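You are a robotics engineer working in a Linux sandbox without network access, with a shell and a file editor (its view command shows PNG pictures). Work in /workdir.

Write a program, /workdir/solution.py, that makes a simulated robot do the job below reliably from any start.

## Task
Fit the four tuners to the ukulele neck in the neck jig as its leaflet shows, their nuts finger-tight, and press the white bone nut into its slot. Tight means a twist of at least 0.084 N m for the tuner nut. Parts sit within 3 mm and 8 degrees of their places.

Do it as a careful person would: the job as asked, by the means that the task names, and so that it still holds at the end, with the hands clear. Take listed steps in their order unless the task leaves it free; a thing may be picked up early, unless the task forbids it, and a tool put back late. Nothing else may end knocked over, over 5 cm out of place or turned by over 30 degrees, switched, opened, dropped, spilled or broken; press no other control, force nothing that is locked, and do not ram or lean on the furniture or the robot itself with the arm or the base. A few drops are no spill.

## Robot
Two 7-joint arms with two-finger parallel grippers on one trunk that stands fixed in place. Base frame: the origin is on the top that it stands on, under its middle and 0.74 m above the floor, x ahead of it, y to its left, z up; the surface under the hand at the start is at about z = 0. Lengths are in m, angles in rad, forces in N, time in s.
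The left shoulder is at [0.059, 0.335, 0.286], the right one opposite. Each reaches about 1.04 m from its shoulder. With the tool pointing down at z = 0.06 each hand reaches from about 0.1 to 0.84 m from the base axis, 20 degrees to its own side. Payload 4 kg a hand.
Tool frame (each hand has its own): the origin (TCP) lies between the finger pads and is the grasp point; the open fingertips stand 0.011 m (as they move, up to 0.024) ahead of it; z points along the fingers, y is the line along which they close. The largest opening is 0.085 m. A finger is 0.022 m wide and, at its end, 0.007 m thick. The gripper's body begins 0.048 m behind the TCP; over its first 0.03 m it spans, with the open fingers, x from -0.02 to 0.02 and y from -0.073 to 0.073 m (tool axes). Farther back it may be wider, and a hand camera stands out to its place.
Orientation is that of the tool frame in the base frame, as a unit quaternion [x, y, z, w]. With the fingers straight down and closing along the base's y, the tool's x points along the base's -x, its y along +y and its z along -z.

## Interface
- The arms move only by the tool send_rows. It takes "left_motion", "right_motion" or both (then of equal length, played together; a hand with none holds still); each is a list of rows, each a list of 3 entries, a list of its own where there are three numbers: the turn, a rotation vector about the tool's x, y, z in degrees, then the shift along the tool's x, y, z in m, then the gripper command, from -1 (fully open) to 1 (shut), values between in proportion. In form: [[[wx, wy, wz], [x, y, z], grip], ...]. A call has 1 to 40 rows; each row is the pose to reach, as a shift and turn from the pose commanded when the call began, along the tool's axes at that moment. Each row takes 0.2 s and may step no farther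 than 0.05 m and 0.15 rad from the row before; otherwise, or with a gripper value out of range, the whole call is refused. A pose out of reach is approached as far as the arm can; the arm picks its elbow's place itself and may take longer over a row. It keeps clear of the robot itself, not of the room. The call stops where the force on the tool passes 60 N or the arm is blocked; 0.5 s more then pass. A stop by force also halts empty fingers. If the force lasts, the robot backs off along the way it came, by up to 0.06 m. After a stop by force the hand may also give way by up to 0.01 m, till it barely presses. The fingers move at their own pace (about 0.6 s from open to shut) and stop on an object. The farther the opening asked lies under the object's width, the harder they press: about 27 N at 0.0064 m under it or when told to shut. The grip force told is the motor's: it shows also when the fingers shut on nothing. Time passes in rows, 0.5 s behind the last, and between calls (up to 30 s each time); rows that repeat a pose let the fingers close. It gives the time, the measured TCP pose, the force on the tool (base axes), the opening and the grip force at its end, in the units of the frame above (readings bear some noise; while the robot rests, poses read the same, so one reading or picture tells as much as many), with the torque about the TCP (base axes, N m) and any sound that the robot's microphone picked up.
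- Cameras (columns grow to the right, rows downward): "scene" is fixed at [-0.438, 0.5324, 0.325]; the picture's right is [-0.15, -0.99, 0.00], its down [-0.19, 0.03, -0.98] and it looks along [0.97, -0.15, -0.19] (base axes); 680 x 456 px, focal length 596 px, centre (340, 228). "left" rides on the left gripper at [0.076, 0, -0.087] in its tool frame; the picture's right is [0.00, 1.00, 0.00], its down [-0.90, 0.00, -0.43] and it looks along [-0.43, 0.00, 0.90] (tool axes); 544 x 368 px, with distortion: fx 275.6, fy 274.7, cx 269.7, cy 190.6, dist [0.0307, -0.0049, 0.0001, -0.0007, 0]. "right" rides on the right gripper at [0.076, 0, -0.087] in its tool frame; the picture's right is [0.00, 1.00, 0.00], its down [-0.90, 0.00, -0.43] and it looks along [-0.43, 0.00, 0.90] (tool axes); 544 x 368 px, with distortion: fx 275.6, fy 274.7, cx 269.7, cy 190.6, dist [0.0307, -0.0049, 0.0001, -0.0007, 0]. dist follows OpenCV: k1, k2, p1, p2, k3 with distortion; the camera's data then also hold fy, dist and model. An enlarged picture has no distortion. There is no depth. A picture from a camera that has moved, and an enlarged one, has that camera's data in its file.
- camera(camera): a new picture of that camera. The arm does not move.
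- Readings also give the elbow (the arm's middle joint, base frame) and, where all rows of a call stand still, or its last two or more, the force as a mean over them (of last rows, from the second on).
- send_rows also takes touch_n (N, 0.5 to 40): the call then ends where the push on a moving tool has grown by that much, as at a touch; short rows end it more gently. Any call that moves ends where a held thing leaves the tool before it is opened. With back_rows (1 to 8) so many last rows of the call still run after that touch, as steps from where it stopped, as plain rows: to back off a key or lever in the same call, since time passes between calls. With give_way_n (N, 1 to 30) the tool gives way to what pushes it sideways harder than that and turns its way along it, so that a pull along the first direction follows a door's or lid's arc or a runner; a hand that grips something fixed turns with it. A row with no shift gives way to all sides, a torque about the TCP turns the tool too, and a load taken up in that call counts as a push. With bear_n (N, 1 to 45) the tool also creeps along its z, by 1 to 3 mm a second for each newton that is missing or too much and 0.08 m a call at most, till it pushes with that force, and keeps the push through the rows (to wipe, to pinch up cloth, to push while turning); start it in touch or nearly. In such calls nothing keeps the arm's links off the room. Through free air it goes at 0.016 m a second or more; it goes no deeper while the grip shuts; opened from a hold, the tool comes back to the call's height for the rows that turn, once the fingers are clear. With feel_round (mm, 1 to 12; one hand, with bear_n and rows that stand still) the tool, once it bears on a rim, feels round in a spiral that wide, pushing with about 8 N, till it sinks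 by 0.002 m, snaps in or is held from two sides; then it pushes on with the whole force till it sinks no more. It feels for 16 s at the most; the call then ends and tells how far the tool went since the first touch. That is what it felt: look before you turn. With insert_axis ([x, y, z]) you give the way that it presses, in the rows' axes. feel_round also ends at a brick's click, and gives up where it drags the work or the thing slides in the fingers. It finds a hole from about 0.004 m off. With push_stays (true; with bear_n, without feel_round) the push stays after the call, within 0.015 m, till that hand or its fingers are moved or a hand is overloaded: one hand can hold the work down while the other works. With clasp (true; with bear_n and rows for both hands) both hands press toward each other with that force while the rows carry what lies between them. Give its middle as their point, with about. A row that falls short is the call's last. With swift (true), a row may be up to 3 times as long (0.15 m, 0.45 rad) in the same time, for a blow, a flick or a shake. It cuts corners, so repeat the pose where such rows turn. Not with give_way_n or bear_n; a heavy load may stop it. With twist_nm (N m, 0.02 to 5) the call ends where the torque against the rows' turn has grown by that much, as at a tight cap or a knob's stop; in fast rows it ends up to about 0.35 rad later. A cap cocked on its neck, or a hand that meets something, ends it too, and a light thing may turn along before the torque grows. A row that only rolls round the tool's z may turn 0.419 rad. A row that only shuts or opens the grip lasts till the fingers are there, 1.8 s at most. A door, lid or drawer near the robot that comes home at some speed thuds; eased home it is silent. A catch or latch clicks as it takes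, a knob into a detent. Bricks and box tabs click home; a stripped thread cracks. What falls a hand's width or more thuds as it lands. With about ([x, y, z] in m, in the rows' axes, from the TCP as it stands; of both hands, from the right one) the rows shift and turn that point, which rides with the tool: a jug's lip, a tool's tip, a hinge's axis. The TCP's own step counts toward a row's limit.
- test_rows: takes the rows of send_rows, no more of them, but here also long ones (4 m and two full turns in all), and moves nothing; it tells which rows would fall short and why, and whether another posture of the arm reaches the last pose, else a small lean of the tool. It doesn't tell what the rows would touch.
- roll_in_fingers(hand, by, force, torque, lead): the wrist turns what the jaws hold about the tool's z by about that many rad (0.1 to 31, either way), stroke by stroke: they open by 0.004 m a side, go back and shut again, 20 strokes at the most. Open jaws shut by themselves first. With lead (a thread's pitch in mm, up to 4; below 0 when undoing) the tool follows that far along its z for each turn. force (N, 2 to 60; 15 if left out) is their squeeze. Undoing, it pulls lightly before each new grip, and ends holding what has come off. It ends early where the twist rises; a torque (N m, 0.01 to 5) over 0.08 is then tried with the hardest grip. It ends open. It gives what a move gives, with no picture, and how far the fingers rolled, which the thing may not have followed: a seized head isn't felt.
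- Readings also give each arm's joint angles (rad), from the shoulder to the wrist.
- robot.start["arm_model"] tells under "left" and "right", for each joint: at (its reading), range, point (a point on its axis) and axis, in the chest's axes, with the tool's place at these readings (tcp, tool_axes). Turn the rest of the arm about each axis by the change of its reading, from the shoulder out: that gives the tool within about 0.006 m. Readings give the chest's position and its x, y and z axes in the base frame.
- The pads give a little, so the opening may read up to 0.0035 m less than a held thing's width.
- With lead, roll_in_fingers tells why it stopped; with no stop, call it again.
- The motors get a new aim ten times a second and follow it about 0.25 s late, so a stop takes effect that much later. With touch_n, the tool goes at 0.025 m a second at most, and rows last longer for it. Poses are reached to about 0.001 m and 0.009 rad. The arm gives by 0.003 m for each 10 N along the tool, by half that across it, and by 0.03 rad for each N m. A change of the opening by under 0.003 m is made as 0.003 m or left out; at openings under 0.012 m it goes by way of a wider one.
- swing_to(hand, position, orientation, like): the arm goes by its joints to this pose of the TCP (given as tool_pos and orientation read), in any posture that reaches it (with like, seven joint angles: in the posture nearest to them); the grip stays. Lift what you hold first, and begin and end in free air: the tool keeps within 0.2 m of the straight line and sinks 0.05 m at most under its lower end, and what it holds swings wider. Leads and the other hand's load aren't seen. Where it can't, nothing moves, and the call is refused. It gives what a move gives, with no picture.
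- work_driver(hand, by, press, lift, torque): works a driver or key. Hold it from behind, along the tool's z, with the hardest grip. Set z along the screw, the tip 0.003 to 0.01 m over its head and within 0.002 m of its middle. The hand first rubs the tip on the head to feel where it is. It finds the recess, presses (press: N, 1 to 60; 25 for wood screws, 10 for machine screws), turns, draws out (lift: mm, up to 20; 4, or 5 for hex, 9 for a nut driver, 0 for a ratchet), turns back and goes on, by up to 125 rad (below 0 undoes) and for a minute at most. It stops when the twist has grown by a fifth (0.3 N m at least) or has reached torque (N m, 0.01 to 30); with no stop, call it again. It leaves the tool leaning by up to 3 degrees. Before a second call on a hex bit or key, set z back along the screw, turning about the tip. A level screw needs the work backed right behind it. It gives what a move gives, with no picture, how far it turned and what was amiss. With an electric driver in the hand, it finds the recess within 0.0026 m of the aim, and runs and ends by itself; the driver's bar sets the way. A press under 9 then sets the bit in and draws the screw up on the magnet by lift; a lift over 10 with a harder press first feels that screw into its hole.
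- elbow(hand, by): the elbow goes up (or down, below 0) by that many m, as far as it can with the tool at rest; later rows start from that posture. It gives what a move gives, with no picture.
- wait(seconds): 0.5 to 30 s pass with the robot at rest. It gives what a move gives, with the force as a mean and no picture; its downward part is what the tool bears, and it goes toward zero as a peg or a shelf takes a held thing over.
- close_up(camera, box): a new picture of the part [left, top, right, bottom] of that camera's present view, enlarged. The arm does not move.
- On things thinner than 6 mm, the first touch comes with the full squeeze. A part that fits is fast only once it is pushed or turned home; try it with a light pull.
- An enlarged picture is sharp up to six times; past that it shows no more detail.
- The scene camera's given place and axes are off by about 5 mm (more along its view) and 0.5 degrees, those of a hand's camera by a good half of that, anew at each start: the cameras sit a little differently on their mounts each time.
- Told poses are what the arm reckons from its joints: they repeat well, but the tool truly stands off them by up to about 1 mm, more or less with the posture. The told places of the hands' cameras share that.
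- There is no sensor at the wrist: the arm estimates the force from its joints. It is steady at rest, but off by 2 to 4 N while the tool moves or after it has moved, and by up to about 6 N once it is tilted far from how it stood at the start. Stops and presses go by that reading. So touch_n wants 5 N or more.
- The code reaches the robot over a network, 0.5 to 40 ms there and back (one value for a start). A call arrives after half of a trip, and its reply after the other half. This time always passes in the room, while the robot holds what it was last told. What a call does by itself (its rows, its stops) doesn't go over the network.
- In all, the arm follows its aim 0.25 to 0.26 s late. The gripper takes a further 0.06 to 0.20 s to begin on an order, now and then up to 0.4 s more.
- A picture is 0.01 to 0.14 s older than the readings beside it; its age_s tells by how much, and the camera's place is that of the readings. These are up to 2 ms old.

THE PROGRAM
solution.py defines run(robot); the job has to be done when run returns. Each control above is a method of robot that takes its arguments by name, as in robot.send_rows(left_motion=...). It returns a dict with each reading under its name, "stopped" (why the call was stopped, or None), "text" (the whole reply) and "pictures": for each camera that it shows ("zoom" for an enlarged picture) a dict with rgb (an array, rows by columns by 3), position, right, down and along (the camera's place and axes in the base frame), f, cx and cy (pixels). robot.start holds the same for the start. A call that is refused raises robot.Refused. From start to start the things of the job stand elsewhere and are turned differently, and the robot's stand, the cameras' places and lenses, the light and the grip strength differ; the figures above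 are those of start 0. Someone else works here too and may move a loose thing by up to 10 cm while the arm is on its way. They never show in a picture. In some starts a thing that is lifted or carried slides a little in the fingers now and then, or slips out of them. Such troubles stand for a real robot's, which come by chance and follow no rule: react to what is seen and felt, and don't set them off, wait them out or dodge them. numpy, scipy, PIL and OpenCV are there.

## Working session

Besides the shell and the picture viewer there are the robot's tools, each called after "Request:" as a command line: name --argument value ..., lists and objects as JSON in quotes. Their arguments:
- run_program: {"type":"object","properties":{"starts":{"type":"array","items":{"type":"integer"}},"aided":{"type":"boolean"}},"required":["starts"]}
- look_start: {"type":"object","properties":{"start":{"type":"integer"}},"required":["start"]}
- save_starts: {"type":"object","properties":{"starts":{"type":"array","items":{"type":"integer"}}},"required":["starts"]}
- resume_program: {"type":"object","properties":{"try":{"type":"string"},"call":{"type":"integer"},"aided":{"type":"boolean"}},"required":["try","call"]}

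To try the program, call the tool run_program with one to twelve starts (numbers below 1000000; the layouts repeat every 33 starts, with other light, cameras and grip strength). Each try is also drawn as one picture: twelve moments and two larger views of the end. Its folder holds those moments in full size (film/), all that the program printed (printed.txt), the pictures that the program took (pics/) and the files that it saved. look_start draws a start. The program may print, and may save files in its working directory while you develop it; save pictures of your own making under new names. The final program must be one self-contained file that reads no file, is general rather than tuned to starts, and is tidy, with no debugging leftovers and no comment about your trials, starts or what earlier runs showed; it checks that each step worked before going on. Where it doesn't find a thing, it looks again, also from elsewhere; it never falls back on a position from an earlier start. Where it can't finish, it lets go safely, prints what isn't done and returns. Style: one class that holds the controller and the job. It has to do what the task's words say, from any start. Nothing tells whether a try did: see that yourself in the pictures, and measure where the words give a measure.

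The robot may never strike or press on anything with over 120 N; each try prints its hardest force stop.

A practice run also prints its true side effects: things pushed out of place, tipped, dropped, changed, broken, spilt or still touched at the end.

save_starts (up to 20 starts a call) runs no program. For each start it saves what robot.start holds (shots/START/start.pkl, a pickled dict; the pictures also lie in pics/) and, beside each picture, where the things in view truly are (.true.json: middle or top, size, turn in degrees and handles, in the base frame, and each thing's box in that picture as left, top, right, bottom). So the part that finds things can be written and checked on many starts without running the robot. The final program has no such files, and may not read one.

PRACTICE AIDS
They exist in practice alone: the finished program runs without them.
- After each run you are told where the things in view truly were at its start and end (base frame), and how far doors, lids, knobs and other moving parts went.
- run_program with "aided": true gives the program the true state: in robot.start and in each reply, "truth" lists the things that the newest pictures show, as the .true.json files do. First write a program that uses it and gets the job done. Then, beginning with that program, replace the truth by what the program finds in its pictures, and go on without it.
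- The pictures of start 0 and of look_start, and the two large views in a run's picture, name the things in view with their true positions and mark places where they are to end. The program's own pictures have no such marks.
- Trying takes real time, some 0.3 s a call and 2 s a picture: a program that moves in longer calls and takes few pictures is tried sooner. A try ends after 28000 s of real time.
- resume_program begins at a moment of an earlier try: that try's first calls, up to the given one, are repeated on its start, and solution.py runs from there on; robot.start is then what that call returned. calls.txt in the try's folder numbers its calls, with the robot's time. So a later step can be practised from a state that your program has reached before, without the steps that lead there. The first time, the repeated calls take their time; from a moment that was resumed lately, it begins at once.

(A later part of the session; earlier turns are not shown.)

```bash
cd /workdir; wc -l dev/src/*; cat dev/src/c_fetch.py
```

```text
  515 dev/src/a_vision.py
  351 dev/src/b_control.py
  464 dev/src/c_fetch.py
  225 dev/src/d_job.py
 1555 total

    def is_loose(self, name, pose, slack=0.004):
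        """Whether a part seen at this pose can be a loose one of this kit that lies on something."""
        x, y = self.on_jig(pose[:3])[:2]
        if not (-0.47 < x < 0.4 and -0.32 < y < 0.42):
            return False
        if name == "neck":
            return True
        if any(thing.name == name and gap(thing.pose, pose) < 0.009 for thing in self.fitted):
            return False
        if name == "washer" and name not in self.dropped:
            return not self.is_on_jig(pose)
        return any(abs(max(self.levels(pose, margin)) - pose[2]) < slack for margin in (-0.003, 0.003))

    def in_sight(self, view, point):
        """Whether no face lies between the camera and a point."""
        return not any(top[0, 2] > point[2] + 0.009 and encloses(top, unproject(view, project(view, point), top[0, 2]))
                       for top in self.surfaces())

    def note(self, part, pose, score):
        """Remember a loose thing, unless two close looks have not found it there."""
        apart = {"neck": 0.3, "tuner": 0.02}.get(part.name, 0.014)
        twins, doubts = ([t for t in things if t.name == part.name
                          and gap(t.pose, pose) < apart * (1 if t.part is part or apart < 0.02 else 1.8)]
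                         for things in (self.known, self.dismissed))
        if len(doubts) > 1 or not self.is_loose(part.name, pose):
            return
        if not twins:
            self.known.append(SimpleNamespace(name=part.name, part=part, pose=pose, score=score,
                                              misses=[miss for t in doubts for miss in t.misses]))
        elif score >= twins[0].score - 0.05 * (part is twins[0].part):
            twins[0].part, twins[0].pose, twins[0].score = part, pose, score

    def forget(self, *things):
        self.known = [thing for thing in self.known if not any(thing is gone for gone in things)]

    def dismiss(self, *things):
        self.forget(*things)
        self.dismissed += things

    def forms(self, name):
        """The ways that a part may lie."""
        return [KINDS[name], FALLEN[name]] if name in self.dropped and name in FALLEN else [KINDS[name]]

    def yaws(self, part, step):
        """The ways that a loose part may be turned; the neck lies about along the jig."""
        if part.name == "neck":
            return self.jig[3] + np.radians(np.arange(-90, 91, step))
        return np.arange(0, part.period - 0.01, np.radians(step))

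    def note_all(self, view, centre, radius):
        """Remember every loose part that a picture shows round centre."""
        if radius > 0.1 and not any(thing.name == "neck" for thing in self.fitted):
            score, pose = search(view, HEAD, ORANGE, centre * [1, 1, 0], radius, self.yaws(KINDS["neck"], 6), 0.0025)[0]
            if score > KINDS["neck"].score:
                self.note(KINDS["neck"], pose, score)
        for name in {name for name, _ in self.todo()} - {"neck"}:
            levels = self.levels(centre, radius) if name in self.dropped else [0.012 * (name == "washer")]
            for part, z in itertools.product(self.forms(name), np.unique(np.round(levels, 3))):
                for score, pose in sightings(view, part, np.r_[centre[:2], z], radius, self.yaws(part, 12)):
                    if score > part.score and self.in_sight(view, pose[:3]):
                        self.note(part, pose, score)

    def look_further(self):
        """Look over the next strip of the table."""
        x, y, side = LOOKOUTS[self.lookouts % len(LOOKOUTS)]
        self.lookouts += 1
        ways = []
        for hand, turned, lean in itertools.product(self.jig_for, (0, 1), (0, 0.15, -0.15, 0.3)):
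            axes = tool_down(self.jig[3] + np.pi * (side + turned), lean)
            eye = spot(self.jig, x, y, 0) - 0.39 * axes @ turn([0, -0.14, 0])[:, 2]
            ways.append(SimpleNamespace(hand=hand, poses=[(eye - axes @ self.mount[hand][0], axes)],
                                        cost=6 * abs(lean) + 2 * turned * (y != 0)))
        way = self.easiest(ways)
        if way and self.travel(way.hand, *way.poses[0]):
            for left in (0, 0.47):
                view = self.snap(way.hand, left, 0, left + 0.53, 0.53)
                self.note_all(view, unproject(view, np.array(view.size) / 2, 0), 0.24)

    def look_round(self, hand, point):
        """Look from higher up for what lies round a point near the hand."""
        self.spread(hand, 0.085)
        self.rise(hand, 0.17)
        self.note_all(self.snap(hand, 0, 0, 1, 1), point, 0.15)

    def candidates(self, name):
        """The known things of a kind, after looking further if some are missing; those on the jig go first."""
        needed = sum(step[0] == name for step in self.todo())
        for looks in range(2 * len(LOOKOUTS) + 1):
            things = [thing for thing in self.known if thing.name == name]
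            if len(things) >= needed or things and self.lookouts >= len(LOOKOUTS):
                return [thing for thing in things if self.is_on_jig(thing.pose)] or things
            if looks == len(LOOKOUTS):
                self.dropped.add(name)
            self.look_further()
        raise RuntimeError(f"no {name} was found")

    def pinpoint(self, hand, thing):
        """Measure a thing from the hand above it; false if it isn't there."""
        for washer in [t for t in self.known if t.name == "washer" and gap(t.pose, thing.pose) < 0.07][:1]:
            if self.rack is None:
                self.find_rack(self.look(hand, washer.pose[:3], 0.13), washer.pose)
        if thing.name == "washer":
            return self.pinpoint_washer(hand, thing)
        if thing.name == "neck":
            return self.pinpoint_neck(hand, thing)
        view = self.look(hand, spot(thing.pose, 0, 0, 8), 0.055)
        self.note_all(view, thing.pose[:3], 0.045)
        found = [(*search(view, part.outline, PALE, thing.pose, 0.01 if part is thing.part else 0.016,
                          self.yaws(part, 4), 0.0006)[0], part) for part in self.forms(thing.name)]
        log("forms", [round(f[0], 2) for f in found])
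        score, pose, part = max(found, key=lambda f: f[0] - f[2].score)
        if score < part.score:
            return False
        pose = fit_pose([view], part.outline, pose, [0.001, 0.001, 1e-6, 0.05], PALE, (4, 3, 2))[0]
        if thing.name == "bone nut" and thing.name in self.dropped:
            part, pose = bone_lies(view, part, pose)
        thing.part, thing.pose = part, pose
        return True

    def pinpoint_neck(self, hand, thing):
        view = self.look(hand, spot(thing.pose, 30, 0, 8), 0.11)
        score, pose = search(view, HEAD_NEAR, ORANGE, thing.pose, 0.025, self.yaws(thing.part, 4), 0.0012)[0]
        thing.pose = fit_pose([view], HEAD_NEAR, pose, [0.001, 0.001, 1e-6, 0.05], ORANGE, (4, 3, 2))[0]
        return score > thing.part.score

    def pinpoint_washer(self, hand, thing):
        """A washer may lie at any height or lean, so it takes two pictures, one from straight above."""
        (position, axes), near = self.aim[hand], thing.pose[:3]
        views = [self.look(hand, near, 0.04)]
        rim = placed(WASHER_RIM, thing.pose)[::6, :3]

        def drawback(shift):
            view = mounted(SimpleNamespace(**{**vars(views[0]), "tcp": position + shift, "f": FOCUS,
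                                              "centre": FRAME / 2, "size": FRAME}), self.mount[hand])
            hidden = np.mean([not (visible(view, point) and self.in_sight(view, point)) for point in rim])
            return (self.strain(hand, position + shift, axes) + 10 * hidden
                    + 100 * min(gap(view.eye, near), max(0.03, gap(views[0].eye, near))))

        self.move(hand, position + min((0.08 * heading(a) for a in np.radians(np.arange(0, 360, 15))), key=drawback))
        views.append(self.look(hand, near, 0.04))
        self.move(hand, position)
        spots = [pose for view in views for _, pose in washers(view, near, 0.024)
                 if self.is_loose("washer", pose, 0.016)]
        if not spots:
            return False
        pose, share = find_washer(views, min(spots, key=lambda s: gap(s, near)))
        log("washer", round(share, 2), pose)
        pose[4:] *= tilt_of(attitude(pose)) > LEANING
        foot = pose[2] - 0.008 * np.sin(tilt_of(attitude(pose)))
        floor = min(self.levels(pose, 0.009), key=lambda z: abs(z - foot))
        pose[:3] = unproject(views[0], project(views[0], pose[:3]), pose[2] + floor - foot)
        thing.pose = pose
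        return share > thing.part.score and self.is_loose("washer", pose, 0.016)

    def find_rack(self, view, near):
        score, pose = search(view, RACK, PINE, near[:3] * [1, 1, 0], 0.09, np.radians(np.arange(0, 180, 2)), 0.001)[0]
        if score > 0.6:
            self.rack = fit_pose([view], RACK, pose, [0.002, 0.002, 1e-6, 0.03], PINE)[0]

    def surfaces(self):
        """The outlines of the level faces that a part may lie on."""
        bodies = [(JIG_TOPS, self.jig)] + [(RACK_TOPS, self.rack)] * (self.rack is not None)
        bodies += [(NECK_TOPS, thing.pose) for thing in self.known + self.fitted if thing.name == "neck"]
        return [placed(top, pose) for tops, pose in bodies for top in tops]

    def levels(self, point, margin=0.0):
        """The heights of the faces that reach to within margin of a point."""
        return [0.0] + [top[0, 2] for top in self.surfaces() if encloses(top, point, margin)]

    # ------------------------------------------------------------ taking things

    def obstacles(self, point, but=None):
        """Points on top of all that lies round a point."""
        outlines = self.surfaces()
        grid = point[:2] + MM * np.mgrid[-35:36:5, -35:36:5].reshape(2, -1).T
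        outlines += [np.array([[*p, *top[0, 2:]]]) for top in outlines if encloses(top, point, 0.04)
                     for p in grid if encloses(top, p)]
        for other in self.known + self.fitted:
            if other is not but and other.name != "neck":
                outlines.append(placed(other.part.outline, other.pose))
                if other.part is KINDS["tuner"] and gap(other.pose, point) > 0.01:
                    outlines.append(placed(POST_TOP[::3], other.pose))
        points = np.vstack(outlines)[:, :3]
        return points[gap(points.T, point) < 0.35]

    def holds_on(self, thing, part):
        """Where the fingertips can take a part: their place, the tool's axes, its cant, and a cost."""
        if part.name == "washer":
            yield from self.holds_on_washer(thing)
            return
        for turned, (lean, cant) in itertools.product(part.turns, LEANS):
            raised = PAD * abs(lean) + (part.width / 2 + 0.007) * abs(cant)
            yield (spot(thing.pose, *part.hold / MM) + raised * UP, tool_down(thing.pose[3] + turned, lean),
                   cant, 40 * abs(lean) + 90 * abs(cant))

    def holds_on_washer(self, thing):
        """The pads take a washer by its rim; one that lies flat on a face only by their corners."""
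        middle, normal = spot(thing.pose, 0, 0, 1), attitude(thing.pose)[:, 2]
        tilt = tilt_of(attitude(thing.pose))
        floor = thing.pose[2] - 0.008 * np.sin(tilt)
        for yaw in bearing(-normal) + np.radians([0, 8, -8]) if tilt else KINDS["washer"].turns:
            sides = [max(self.levels(middle + side * heading(yaw + np.pi / 2))) for side in (-0.009, 0.009)]
            if not tilt and max(sides) > floor - 0.004:
                # They catch only at some places on the rim, so the hand is turned on after each miss.
                off = abs(wrap(yaw - len(thing.misses) * np.pi / 10, np.pi / 4))
                for lean, cost in ((-0.35, 4), (0.35, 8)):
                    axes = tool_down(yaw, lean)
                    yield middle + 0.0007 * axes[:, 2] - np.sign(lean) * 0.0095 * axes[:, 0], axes, 0, cost + 80 * off
                continue
            for lean, slide in itertools.product((0, 0.15, 0.3, 0.45) if tilt else (0, -0.2, 0.2),
                                                 np.array([0, 2, -2, 4, -4, 6, -6, 8, -8]) * MM):
                axes = tool_down(yaw, lean)
                tips = middle + 0.0025 * axes[:, 2] + slide * axes[:, 0]
                if lowest(tips, axes) > (floor if tilt else max(sides)):
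                    yield tips, axes, 0, 24 * lean ** 2 + 8 * (tilt - lean) ** 2 + 200 * abs(slide)

    def grasps(self, thing, seat):
        """The ways to take a thing and then to bring it to its seat."""
        cost = 0 if thing.part.ready else 60 - 50 * thing.score
        yield from self.grasps_as(thing, thing.part, seat, cost)
        if thing.part is KINDS["tuner"]:
            yield from self.grasps_as(thing, BY_THE_POST, seat, 25 - 7 * len(thing.misses))
        if thing.name in self.dropped - {"tuner", "neck"}:
            yield from self.rakes(thing, cost + 18 - 2 * len(thing.misses))

    def rakes(self, thing, extra):
        """The ways to draw a low part along under the shut fingertips, to where there is more room."""
        top = placed(thing.part.outline, thing.pose)[:, :3]
        middle, points = top.mean(0), self.obstacles(thing.pose[:3], thing)

        def room(shift, floor):
            higher = points[points[:, 2] > floor + 0.001]
            return gap((top[::4] + shift).T[..., None], higher.T).min(initial=0.025)

        now, drags = room(0 * UP, thing.pose[2]), []
        for angle, length in itertools.product(np.radians(np.arange(0, 360, 45)), (0.012, 0.024, 0.04)):
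            drag = length * heading(self.jig[3] + angle)
            narrowest = min(room(t * drag, thing.pose[2]) for t in np.linspace(0.004 / length, 1, 12))
            gain = room(drag, max(self.levels(middle + drag, -0.002))) - now
            if gain > 0.003 and narrowest > min(now, 0.002):
                drags.append((100 * length - 400 * gain, drag))
        for (cost, drag), turned in itertools.product(sorted(drags, key=lambda d: d[0])[:3], range(8)):
            axes = tool_down(self.jig[3] + turned * np.pi / 4)
            for x, y in itertools.product((0, 0.006, -0.006, 0.012, -0.012), (0, 0.007, -0.007)):
                tips, far = middle + axes @ [x, y, 0], np.hypot(x, y)
                cramped = max(crowding(points, tips + t * drag, axes, 0) for t in (0, 0.5, 1))
                start = tips + fingertip(0) * UP
                for hand in self.jig_for:
                    yield SimpleNamespace(hand=hand, thing=thing, held=None, drag=drag,
                                          poses=[(above(start), axes), (start, axes)],
                                          cost=extra + 10 + cost + 200 * far + cramped / 2 + missed(thing, axes))

    def rake(self, way):
        hand, start = way.hand, way.poses[1][0]
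        self.spread(hand, 0)
        self.move(hand, above(start) - 0.005 * UP, way.poses[1][1])
        self.fingers(hand, 0)
        self.move(hand, start - 0.003 * UP, step=0.004, touch_n=TOUCH)
        if self.pose(hand)[0][2] < start[2] + 0.005:
            self.play(hand, [self.aim[hand]] * 4, bear_n=5)
            self.move(hand, self.pose(hand)[0] + way.drag - 0.001 * UP, step=0.004, touch_n=2 * TOUCH)
            way.thing.pose[:3] += (self.pose(hand)[0] - start) * [1, 1, 0]
        log("EV rake", way.thing.name, self.on_jig(start) * 1000, way.drag @ attitude(self.jig) * 1000, (self.pose(hand)[0] - start) * 1000)
        way.thing.misses.append(way.poses[1][1])
        self.rise(hand)

    def grasps_as(self, thing, part, seat, extra):
        pose = thing.pose
        points = self.obstacles(spot(pose, *part.hold / MM), thing)
        for tips, axes, cant, cost in self.holds_on(thing, part):
            cost += extra + crowding(points, tips, axes, part.width) + missed(thing, axes)
            # The pads square the part up, so that it can be tilted only about their closing line.
            square = turn(axes[:, 1] * (np.r_[pose[4:], 0, 0][:2] @ axes[:2, 1])) @ turn(pose[3] * UP)
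            canted = axes @ turn([cant, 0, 0])
            for hand in self.jig_for:
                held = SimpleNamespace(name=thing.name, part=part, hand=hand, thing=thing, axes=axes.T @ square,
                                       offset=(pose[:3] - tips) @ axes + UP * fingertip(part.width),
                                       origin=(tips - canted[:, 2] * fingertip(part.width), canted))
                yaw = bearing(seat[:3] - self.shoulder[hand]) + np.pi if part.period < 2 else None
                poses = [held.origin] + [self.tool_for(held, seat, yaw)] * part.ready
                yield SimpleNamespace(hand=hand, thing=thing, held=held, cost=cost,
                                      poses=[(above(p), a) for p, a in poses] + poses)

    def tool_for(self, held, seat, yaw=None):
        """The tool's pose that puts the held part at seat; a round part lets the hand face any yaw."""
        axes = attitude(seat) @ held.axes.T
        if yaw is not None:
            axes = turn(UP * (yaw - bearing(-axes[:, 0]))) @ axes
        return seat[:3] - axes @ held.offset, axes

    def holds(self, held):
        return held is not None and self.grip[held.hand] == 1 and abs(self.width(held.hand) - held.part.width) < 0.003

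    def approach(self, name, seat):
        """Go above the part that is easiest to take and measure it; gives the way to take it, if it is there."""
        things = self.candidates(name)
        for looks in range(3):
            way = self.easiest([way for thing in things for way in self.grasps(thing, seat)])
            if way is None:
                self.dismiss(*things)
                return None
            (position, axes), (tcp, tool), things = way.poses[0], self.aim[way.hand], [way.thing]
            if looks and gap(tcp, position) < 0.025 and np.linalg.norm(turn_of(tool @ axes.T)) < 0.3:
                break
            self.fingers(way.hand, 0.07)
            arrived = self.travel(way.hand, position, axes)
            if not arrived or looks < 2 and not self.pinpoint(way.hand, way.thing):
                way.thing.misses.append(axes)
                if arrived:
                    self.dismiss(way.thing)
                    self.look_round(way.hand, way.thing.pose[:3])
                return None
        return way

    def fetch(self, name, seat):
        """Pick up a part that can go to seat; gives how it is held."""
        self.dismissed = []
        for _ in range(30):
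            way = self.approach(name, seat)
            if way is None:
                continue
            held, thing = way.held, way.thing
            if held is None:
                self.rake(way)
            elif self.grasp(held):
                self.forget(thing)
                self.dismissed = []
                self.vacated += [thing.pose[:3]] * int(thing.pose[2] < 0.003 and name != "neck")
                in_the_way = name == "tuner" and any(t.name == name and self.is_on_jig(t.pose) for t in self.known)
                if held.part.ready and not in_the_way:
                    return held
                self.set_right(held)
            else:
                thing.misses.append(held.origin[1])
                self.dropped.add(name)
                self.shaken |= name == "tuner" and self.is_on_jig(thing.pose)
                if len(thing.misses) > (16 if thing.part.ready else 5):
                    self.dismiss(thing)
        raise RuntimeError(f"no {name} could be picked up")

    def release(self, held):
        self.fingers(held.hand, held.part.width + (0.015 if held.name == "neck" else 0.008))
        self.aim[held.hand] = self.pose(held.hand)

    def pinch(self, held):
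        """Shut the fingers on a part; true if it is between them."""
        hand = held.hand
        if held.name == "washer":
            # A hard squeeze shoots a washer away unless it is held squarely, so a light one comes first.
            for width in (0.019, 0.013):
                self.fingers(hand, width)
            self.move(hand, held.origin[0] + 0.004 * UP)
            if self.width(hand) < 0.0139:
                return False
        self.fingers(hand, 0)
        return self.holds(held)

    def grasp(self, held):
        """Go down on a part, shut the fingers and lift it; true if it came along."""
        hand, (position, axes) = held.hand, held.origin
        self.spread(hand, held.part.width + (0.016 if held.name == "neck" else 0.009))
        self.move(hand, above(position) - 0.005 * UP, axes)
        by_corners = held.name == "washer" and abs(held.offset[0]) > 0.009
        self.move(hand, position - 0.0025 * UP * by_corners, step=0.004, touch_n=TOUCH)
        if self.pose(hand)[0][2] < position[2] + 0.002:
            held.offset = held.offset + (position - self.pose(hand)[0]) * [1, 1, not by_corners] @ axes * [1, 0, 1]
            if self.pinch(held):
                self.held = held
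                self.rise(hand, step=0.015)
                if self.holds(held):
                    return True
            self.release(held)
        self.rise(hand)
        return False

    def carry(self, held, position, axes):
        """Take a part to above this pose; the long neck goes straight and keeps its direction."""
        hand = held.hand
        if held.name != "neck":
            return self.travel(hand, above(position), axes) and self.holds(held)
        self.rise(hand, CARRY + 0.008)
        return self.move(hand, above(position) + 0.008 * UP, axes, step=0.02) and self.holds(held)

    def set_down(self, held, position, axes):
        """Let go of a part with the tool at this pose; false if it is lost or the hand did not get there."""
        hand, steep = held.hand, tilt_of(axes) > STEEP
        if not (self.holds(held) and self.carry(held, position, upright(axes) if steep else axes)):
            return False
        self.move(hand, above(position), axes)
        if self.is_at(hand, above(position), axes):
            self.move(hand, position - 0.0005 * UP, step=0.004, touch_n=2 * TOUCH)
        arrived = self.holds(held) and self.pose(hand)[0][2] < position[2] + 0.004
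        if arrived:
            self.release(held)
        self.rise(hand)
        if steep:
            self.move(hand, self.aim[hand][0], upright(axes))
        return arrived

    def put_back(self, held):
        """Return a part to where it was taken from, or else find out where it has got to."""
        hand = held.hand
        if self.set_down(held, *held.origin):
            held.thing.misses.append(held.origin[1])
            self.known.append(held.thing)
            return
        below = self.pose(hand)[0] * [1, 1, 0]
        if self.holds(held):
            self.move(hand, below, step=0.004, touch_n=TOUCH)
        self.release(held)
        self.dropped.add(held.name)
        self.shaken |= held.name in ("tuner", "neck")
        self.look_round(hand, below)

    def stands(self, held):
        """The ways to set a part down at or near a place that was cleared, stood up if it has fallen."""
        for cleared, shift in itertools.product(self.vacated, [0 * UP] + [heading(a) for a in range(6)]):
            place = cleared * [1, 1, 0] + 0.025 * shift
            points = self.obstacles(place)
            cost = (10 * gap(place, held.origin[0]) + shift @ shift + 1000 * max(0, 0.045 - gap(points.T, place).min())
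                    + 100 * max(0, 0.2 - min(gap(place, p) for p in (self.chest, *self.shoulder.values()))))
            for yaw in np.radians(np.arange(0, 360, 30)):
                postures = ([tool_down(yaw, -share * RIGHTING) for share in (0, 0.5, 1)] if held.part.fallen
                            else [turn(yaw * UP) @ held.origin[1]])
                axes = postures[-1]
                ahead, position = fingertip(held.part.width) * axes[:, 2], place - axes @ held.offset
                position[2] = max(position[2], -lowest(ahead, axes))
                yield SimpleNamespace(hand=held.hand, place=place, yaw=yaw, wrist=position - WRIST * axes[:, 2],
                                      poses=[(above(position), a) for a in postures] + [(position, axes)],
                                      cost=cost + 3 * crowding(points, position + ahead, axes, 0.04))

    def set_right(self, held):
        """Set a part that can't be fitted as it is held down in a free place, to take it anew."""
        self.dropped.add(held.name)
        ways = list(self.stands(held))
        for _ in range(4):
            way = self.easiest(ways)
            log("EV right", held.name, held.part.fallen, way and (way.place, round(way.cost)))
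            if way is None or not self.holds(held):
                break
            if self.set_down(held, *way.poses[-1]):
                self.note(KINDS[held.name], np.r_[way.place, way.yaw], 0)
                return
            ways = [other for other in ways if gap(other.wrist, way.wrist) > 0.1]
        self.put_back(held)

    def measure_held(self, view, held):
        """Correct how the part sits in the fingers by a picture of it."""
        part = held.part
        grip = held.offset + held.axes @ part.hold

        def pose(values):
            return grip + values[:3] + turn(values[3:]) @ (held.offset - grip), turn(values[3:]) @ held.axes

        def shape(values, v):
            offset, axes = pose(values)
            return as_seen(part, v.tcp + v.tool @ offset, v.tool @ axes, v)

        fits = [fit([view], shape, [slide * MM, 0, 0, 0, 0, 0], part.play, part.material, (16, 8, 4, 2))
                for slide in (0, 2.5, -2.5, 5, -5)]
        values, share = max(fits, key=lambda found: found[1] - 30 * abs(found[0][0]))
        held.offset, held.axes = pose(values)
        log("held", held.name, round(share, 2), values * 1000)
```

```bash
cd /workdir; cat dev/src/d_job.py
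```

```text
    # ------------------------------------------------------------ putting things in

    def seat(self, name, place, hand=None):
        """The pose that a part is let down to, as this hand reckons it."""
        jig = self.jig_for.get(hand, self.jig)
        turned = np.copysign(np.pi / 2, place[1]) if name == "tuner" else 0.0
        return np.r_[spot(jig, *place, FITTINGS[name].z), jig[3] + turned]

    def facing(self, held, seat):
        """The best yaw of the hand for a round part at a post; None for the other parts."""
        if held.part.period > 2:
            return None
        points, ways = self.obstacles(seat[:3]), []
        for turned in np.radians(np.arange(-135, 136, 15)):
            yaw = bearing(self.shoulder[held.hand] - seat[:3]) + turned
            strokes = (0, 0.8, 1.6, 2.4) if held.name == "nut" else (0,)
            poses = [self.tool_for(held, seat, yaw - stroke) for stroke in strokes]
            tips = poses[0][0] + poses[0][1][:, 2] * fingertip(0.016)
            cost = crowding(points[points[:, 2] > 0.04], tips, poses[0][1], 0.016)
            ways.append(SimpleNamespace(hand=held.hand, poses=poses, yaw=yaw,
                                        cost=cost + abs(turned) * (held.name == "nut")))
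        way = self.easiest(ways)
        if way is None:
            raise RuntimeError("a post is out of reach")
        return way.yaw

    def sight(self, view, held, place):
        """The seat of a part, corrected by where a picture shows the mark of its place."""
        how, seat = FITTINGS[held.name], self.seat(held.name, place, held.hand)
        jig = self.jig_for[held.hand]
        on_post = held.part.period < 2
        guess = np.r_[spot(jig, *np.multiply(place, on_post), how.mark_z), jig[3]]
        mark, share = max((fit_pose([view], mark, guess, [0.001, 0.001, 1e-4, 0.004], how.material, (16, 8, 4, 2))
                           for mark in how.marks), key=lambda found: found[1])
        log("mark", round(share, 2), (mark - guess) * 1000)
        if share < 0.4 or gap(mark, guess) > 0.003:
            return seat
        return np.r_[mark[:3] + turn(UP * (mark[3] - guess[3])) @ (seat[:3] - guess[:3]), seat[3] + mark[3] - guess[3]]

    def insert(self, held, place):
        """Bring a part over its place, measure both and let it down; true if it went in."""
        hand, how, seat = held.hand, FITTINGS[held.name], self.seat(held.name, place, held.hand)
        yaw = self.facing(held, seat)
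        if not self.carry(held, *self.tool_for(held, seat, yaw)):
            return False
        for _ in range(2):
            position, axes = self.tool_for(held, seat, yaw)
            # A camera that leans over a round part sees the post only if the part stands off it.
            aside = -how.hover * axes[:, 2] * [1, 1, 0] * (yaw is not None and axes[2, 0] > 0)
            self.move(hand, position + how.hover * UP + aside, axes, step=0.02)
            if not self.holds(held):
                return False
            view = self.look(hand, spot(seat, how.field[0] / MM, 0, how.field[1] / MM) + aside / 2, how.field[2])
            self.measure_held(view, held)
            position, axes = self.tool_for(held, self.sight(view, held, place), yaw)
            self.move(hand, position + how.entry * UP, axes, step=0.01)
            if not self.holds(held):
                return False
            position[2] += max(0, seat[2] - lowest(position + fingertip(self.width(hand)) * axes[:, 2], axes))
            self.move(hand, position - 0.003 * UP, step=0.002, touch_n=5 if held.name == "neck" else TOUCH)
            log("short", held.name, (self.pose(hand)[0] - position) * 1000)
            if self.pose(hand)[0][2] > position[2] + how.slack and held.name != "neck" and self.holds(held):
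                self.play(hand, [self.aim[hand]] * 4, bear_n=8, feel_round=3)
                log("felt", (self.pose(hand)[0] - position) * 1000)
            if self.pose(hand)[0][2] <= position[2] + how.slack or not self.holds(held):
                return self.holds(held)
            self.move(hand, self.aim[hand][0] + 0.004 * UP)
            self.aim[hand] = self.pose(hand)
            self.rise(hand, position[2] + how.hover, step=0.01)
        return False

    def press(self, hand, place, z, force, opening=0.0):
        """Press the fingertips down on a point of the jig; gives by how much they stay above it."""
        jig = self.jig_for[hand]
        position = spot(jig, *place, z) + fingertip(opening) * UP
        way = self.easiest([SimpleNamespace(hand=hand, cost=0, poses=[(position, tool_down(jig[3] + turned))])
                            for turned in np.radians([0, 90, 180, 270])])
        if way is None or not self.travel(hand, above(position) + 0.005 * UP, way.poses[0][1]):
            raise RuntimeError("the work is out of reach")
        self.fingers(hand, opening)
        self.move(hand, position - 0.002 * UP, step=0.004, touch_n=TOUCH)
        self.play(hand, [self.aim[hand]] * 10, bear_n=force)
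        height = self.pose(hand)[0][2] - position[2]
        log("pressed", height * 1000, self.snapped)
        self.rise(hand)
        self.aim[hand] = self.pose(hand)
        return height

    def shows(self, hand, name, place):
        """Whether a picture from the hand above shows a part in its place."""
        seat, part = self.seat(name, place, hand), KINDS[name]
        view = self.look(hand, seat[:3] + 0.015 * UP, 0.09 if name == "neck" else 0.045)
        yaws = self.yaws(part, 6) if name == "nut" else [seat[3]]
        score, pose = max((search(view, FITTINGS[name].rim, weights, seat, 0.008, yaws, 0.0004)[0]
                           for weights in part.material.reshape(3, -1).T), key=lambda found: found[0])
        log("shows", round(score, 2), round(gap(pose, seat) * 1000, 1))
        return score > 0.5 and gap(pose, seat) < 0.0028

    def fell_in(self, held, place):
        """Whether a part that slipped out of the fingers above its place has dropped into it."""
        hand, seat = held.hand, self.seat(held.name, place, held.hand)
        if self.holds(held) or gap(self.pose(hand)[0] + self.pose(hand)[1] @ held.offset, seat) > 0.01:
            return False
        self.release(held)
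        self.rise(hand)
        return self.shows(hand, held.name, place)

    def screw_down(self, held, place):
        """Turn the held nut till the twist is reached twice in a row; true if it is then down."""
        hand, axes = held.hand, self.aim[held.hand][1]
        lowest = spot(self.jig_for[hand], *place, WASHER_TOP + 1.3) + fingertip(KINDS["nut"].width) * UP
        if tilt_of(axes) > 0.03 or not self.holds(held):
            self.release(held)
            self.move(hand, lowest + THREAD * MM * UP, upright(axes), step=0.003)
        turned, stops = 0.0, 0
        while stops < 2 and turned < 60:
            by = 2.0 if stops else 7.0
            if turned:
                position = self.aim[hand][0] if gap(self.aim[hand][0], lowest) < 0.003 else lowest
                self.move(hand, np.r_[position[:2], lowest[2] + (by - 2) / (2 * np.pi) * PITCH * MM])
            self.order(hand, "roll_in_fingers", self.aim[hand],
                       {"hand": hand, "by": by, "force": 20, "torque": TWIST, "lead": PITCH})
            self.spread(hand, KINDS["nut"].width + 0.008)
            self.aim[hand] = self.pose(hand)
            rolled = self.now["fingers rolled"]
            turned += max(rolled, 0.5)
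            stops = stops + 1 if "torque asked" in (self.now["stopped"] or "") and (not stops or rolled < 0.3) else 0
            log("rolled", turned, stops, (self.pose(hand)[0] - lowest) * 1000)
        return stops == 2 and turned / (2 * np.pi) * PITCH > THREAD - 1.5

    def secure(self, held, place):
        """Let go of a part that is in, finish it as its kind needs, and check that it sits."""
        hand = held.hand
        if held.name == "nut":
            tight = self.screw_down(held, place)
            self.rise(hand)
            return tight
        self.release(held)
        self.rise(hand)
        if held.name == "tuner":
            return self.shows(hand, held.name, place)
        if held.name == "neck":
            return any(self.press(hand, place, HEAD_TOP, force) < 0.0015 for force in (10, 20))
        if held.name == "washer":
            if self.shows(hand, held.name, place):
                return True
            self.press(hand, place, WASHER_TOP, 8, 0.0105)
            return self.shows(hand, held.name, place)
        for force in (22, 35):
            self.press(hand, place, BONE_TOP, force)
            if self.snapped:
                return True
        return False

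    # ------------------------------------------------------------ the job

    def todo(self):
        done = [(thing.name, thing.place) for thing in self.fitted]
        return [step for step in STEPS if step not in done]

    def install(self, name, place):
        """Fetch a part and fit it; one that is lost or does not go in is left for another try."""
        held = self.fetch(name, self.seat(name, place))
        hand, self.snapped = held.hand, False
        if self.insert(held, place) or self.fell_in(held, place):
            position, axes = self.pose(hand)
            if self.secure(held, place):
                self.fitted.append(SimpleNamespace(name=name, place=place, part=held.part, pose=self.seat(name, place),
                                                   seen_from=(hand, above(position), axes)))
                return
            if name == "nut":
                raise RuntimeError("a nut would not go down its thread")
            self.travel(hand, above(position), axes)
            self.grasp(SimpleNamespace(**{**vars(held), "origin": (position, axes)}))
        self.put_back(held)

    def check_tuners(self):
        """Take the tuners that no longer sit in their pockets for loose ones again."""
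        self.shaken = False
        for tuner in list(self.fitted):
            hand = tuner.seen_from[0]
            if self.travel(*tuner.seen_from) and not self.shows(hand, tuner.name, tuner.place):
                log("EV unseated", tuner.place)
                self.fitted = [thing for thing in self.fitted if thing is not tuner]
                self.dropped.add("tuner")
                self.look_round(hand, tuner.pose[:3])

    def work(self):
        self.find_jig()
        for hand in reversed(HANDS):
            if gap(self.shoulder[hand], self.jig) < 0.68:
                self.calibrate(hand)
        for _ in range(3):
            self.look_further()
        self.finish()

    def finish(self):
        for _ in range(2 * len(STEPS)):
            if self.shaken:
                self.check_tuners()
            if self.todo():
                self.install(*self.todo()[0])

    def withdraw(self):
        """Set down what is still held and take the hands away from the work."""
        if self.holds(self.held):
            self.put_back(self.held)
        if self.active is not None:
            self.rise(self.active)
            self.fingers(self.active, 0.07)
            self.park(self.active)

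    def run(self):
        for stage in (self.work, self.withdraw):
            try:
                stage()
            except (RuntimeError, self.robot.Refused) as trouble:
                print(f"Stopped: {trouble}.")
        left = [name for name, _ in self.todo()]
        print("Not done: " + ", ".join(left) + "." if left else "The tuners and the bone nut are fitted.")


def run(robot):
    UkuleleFitter(robot).run()
```

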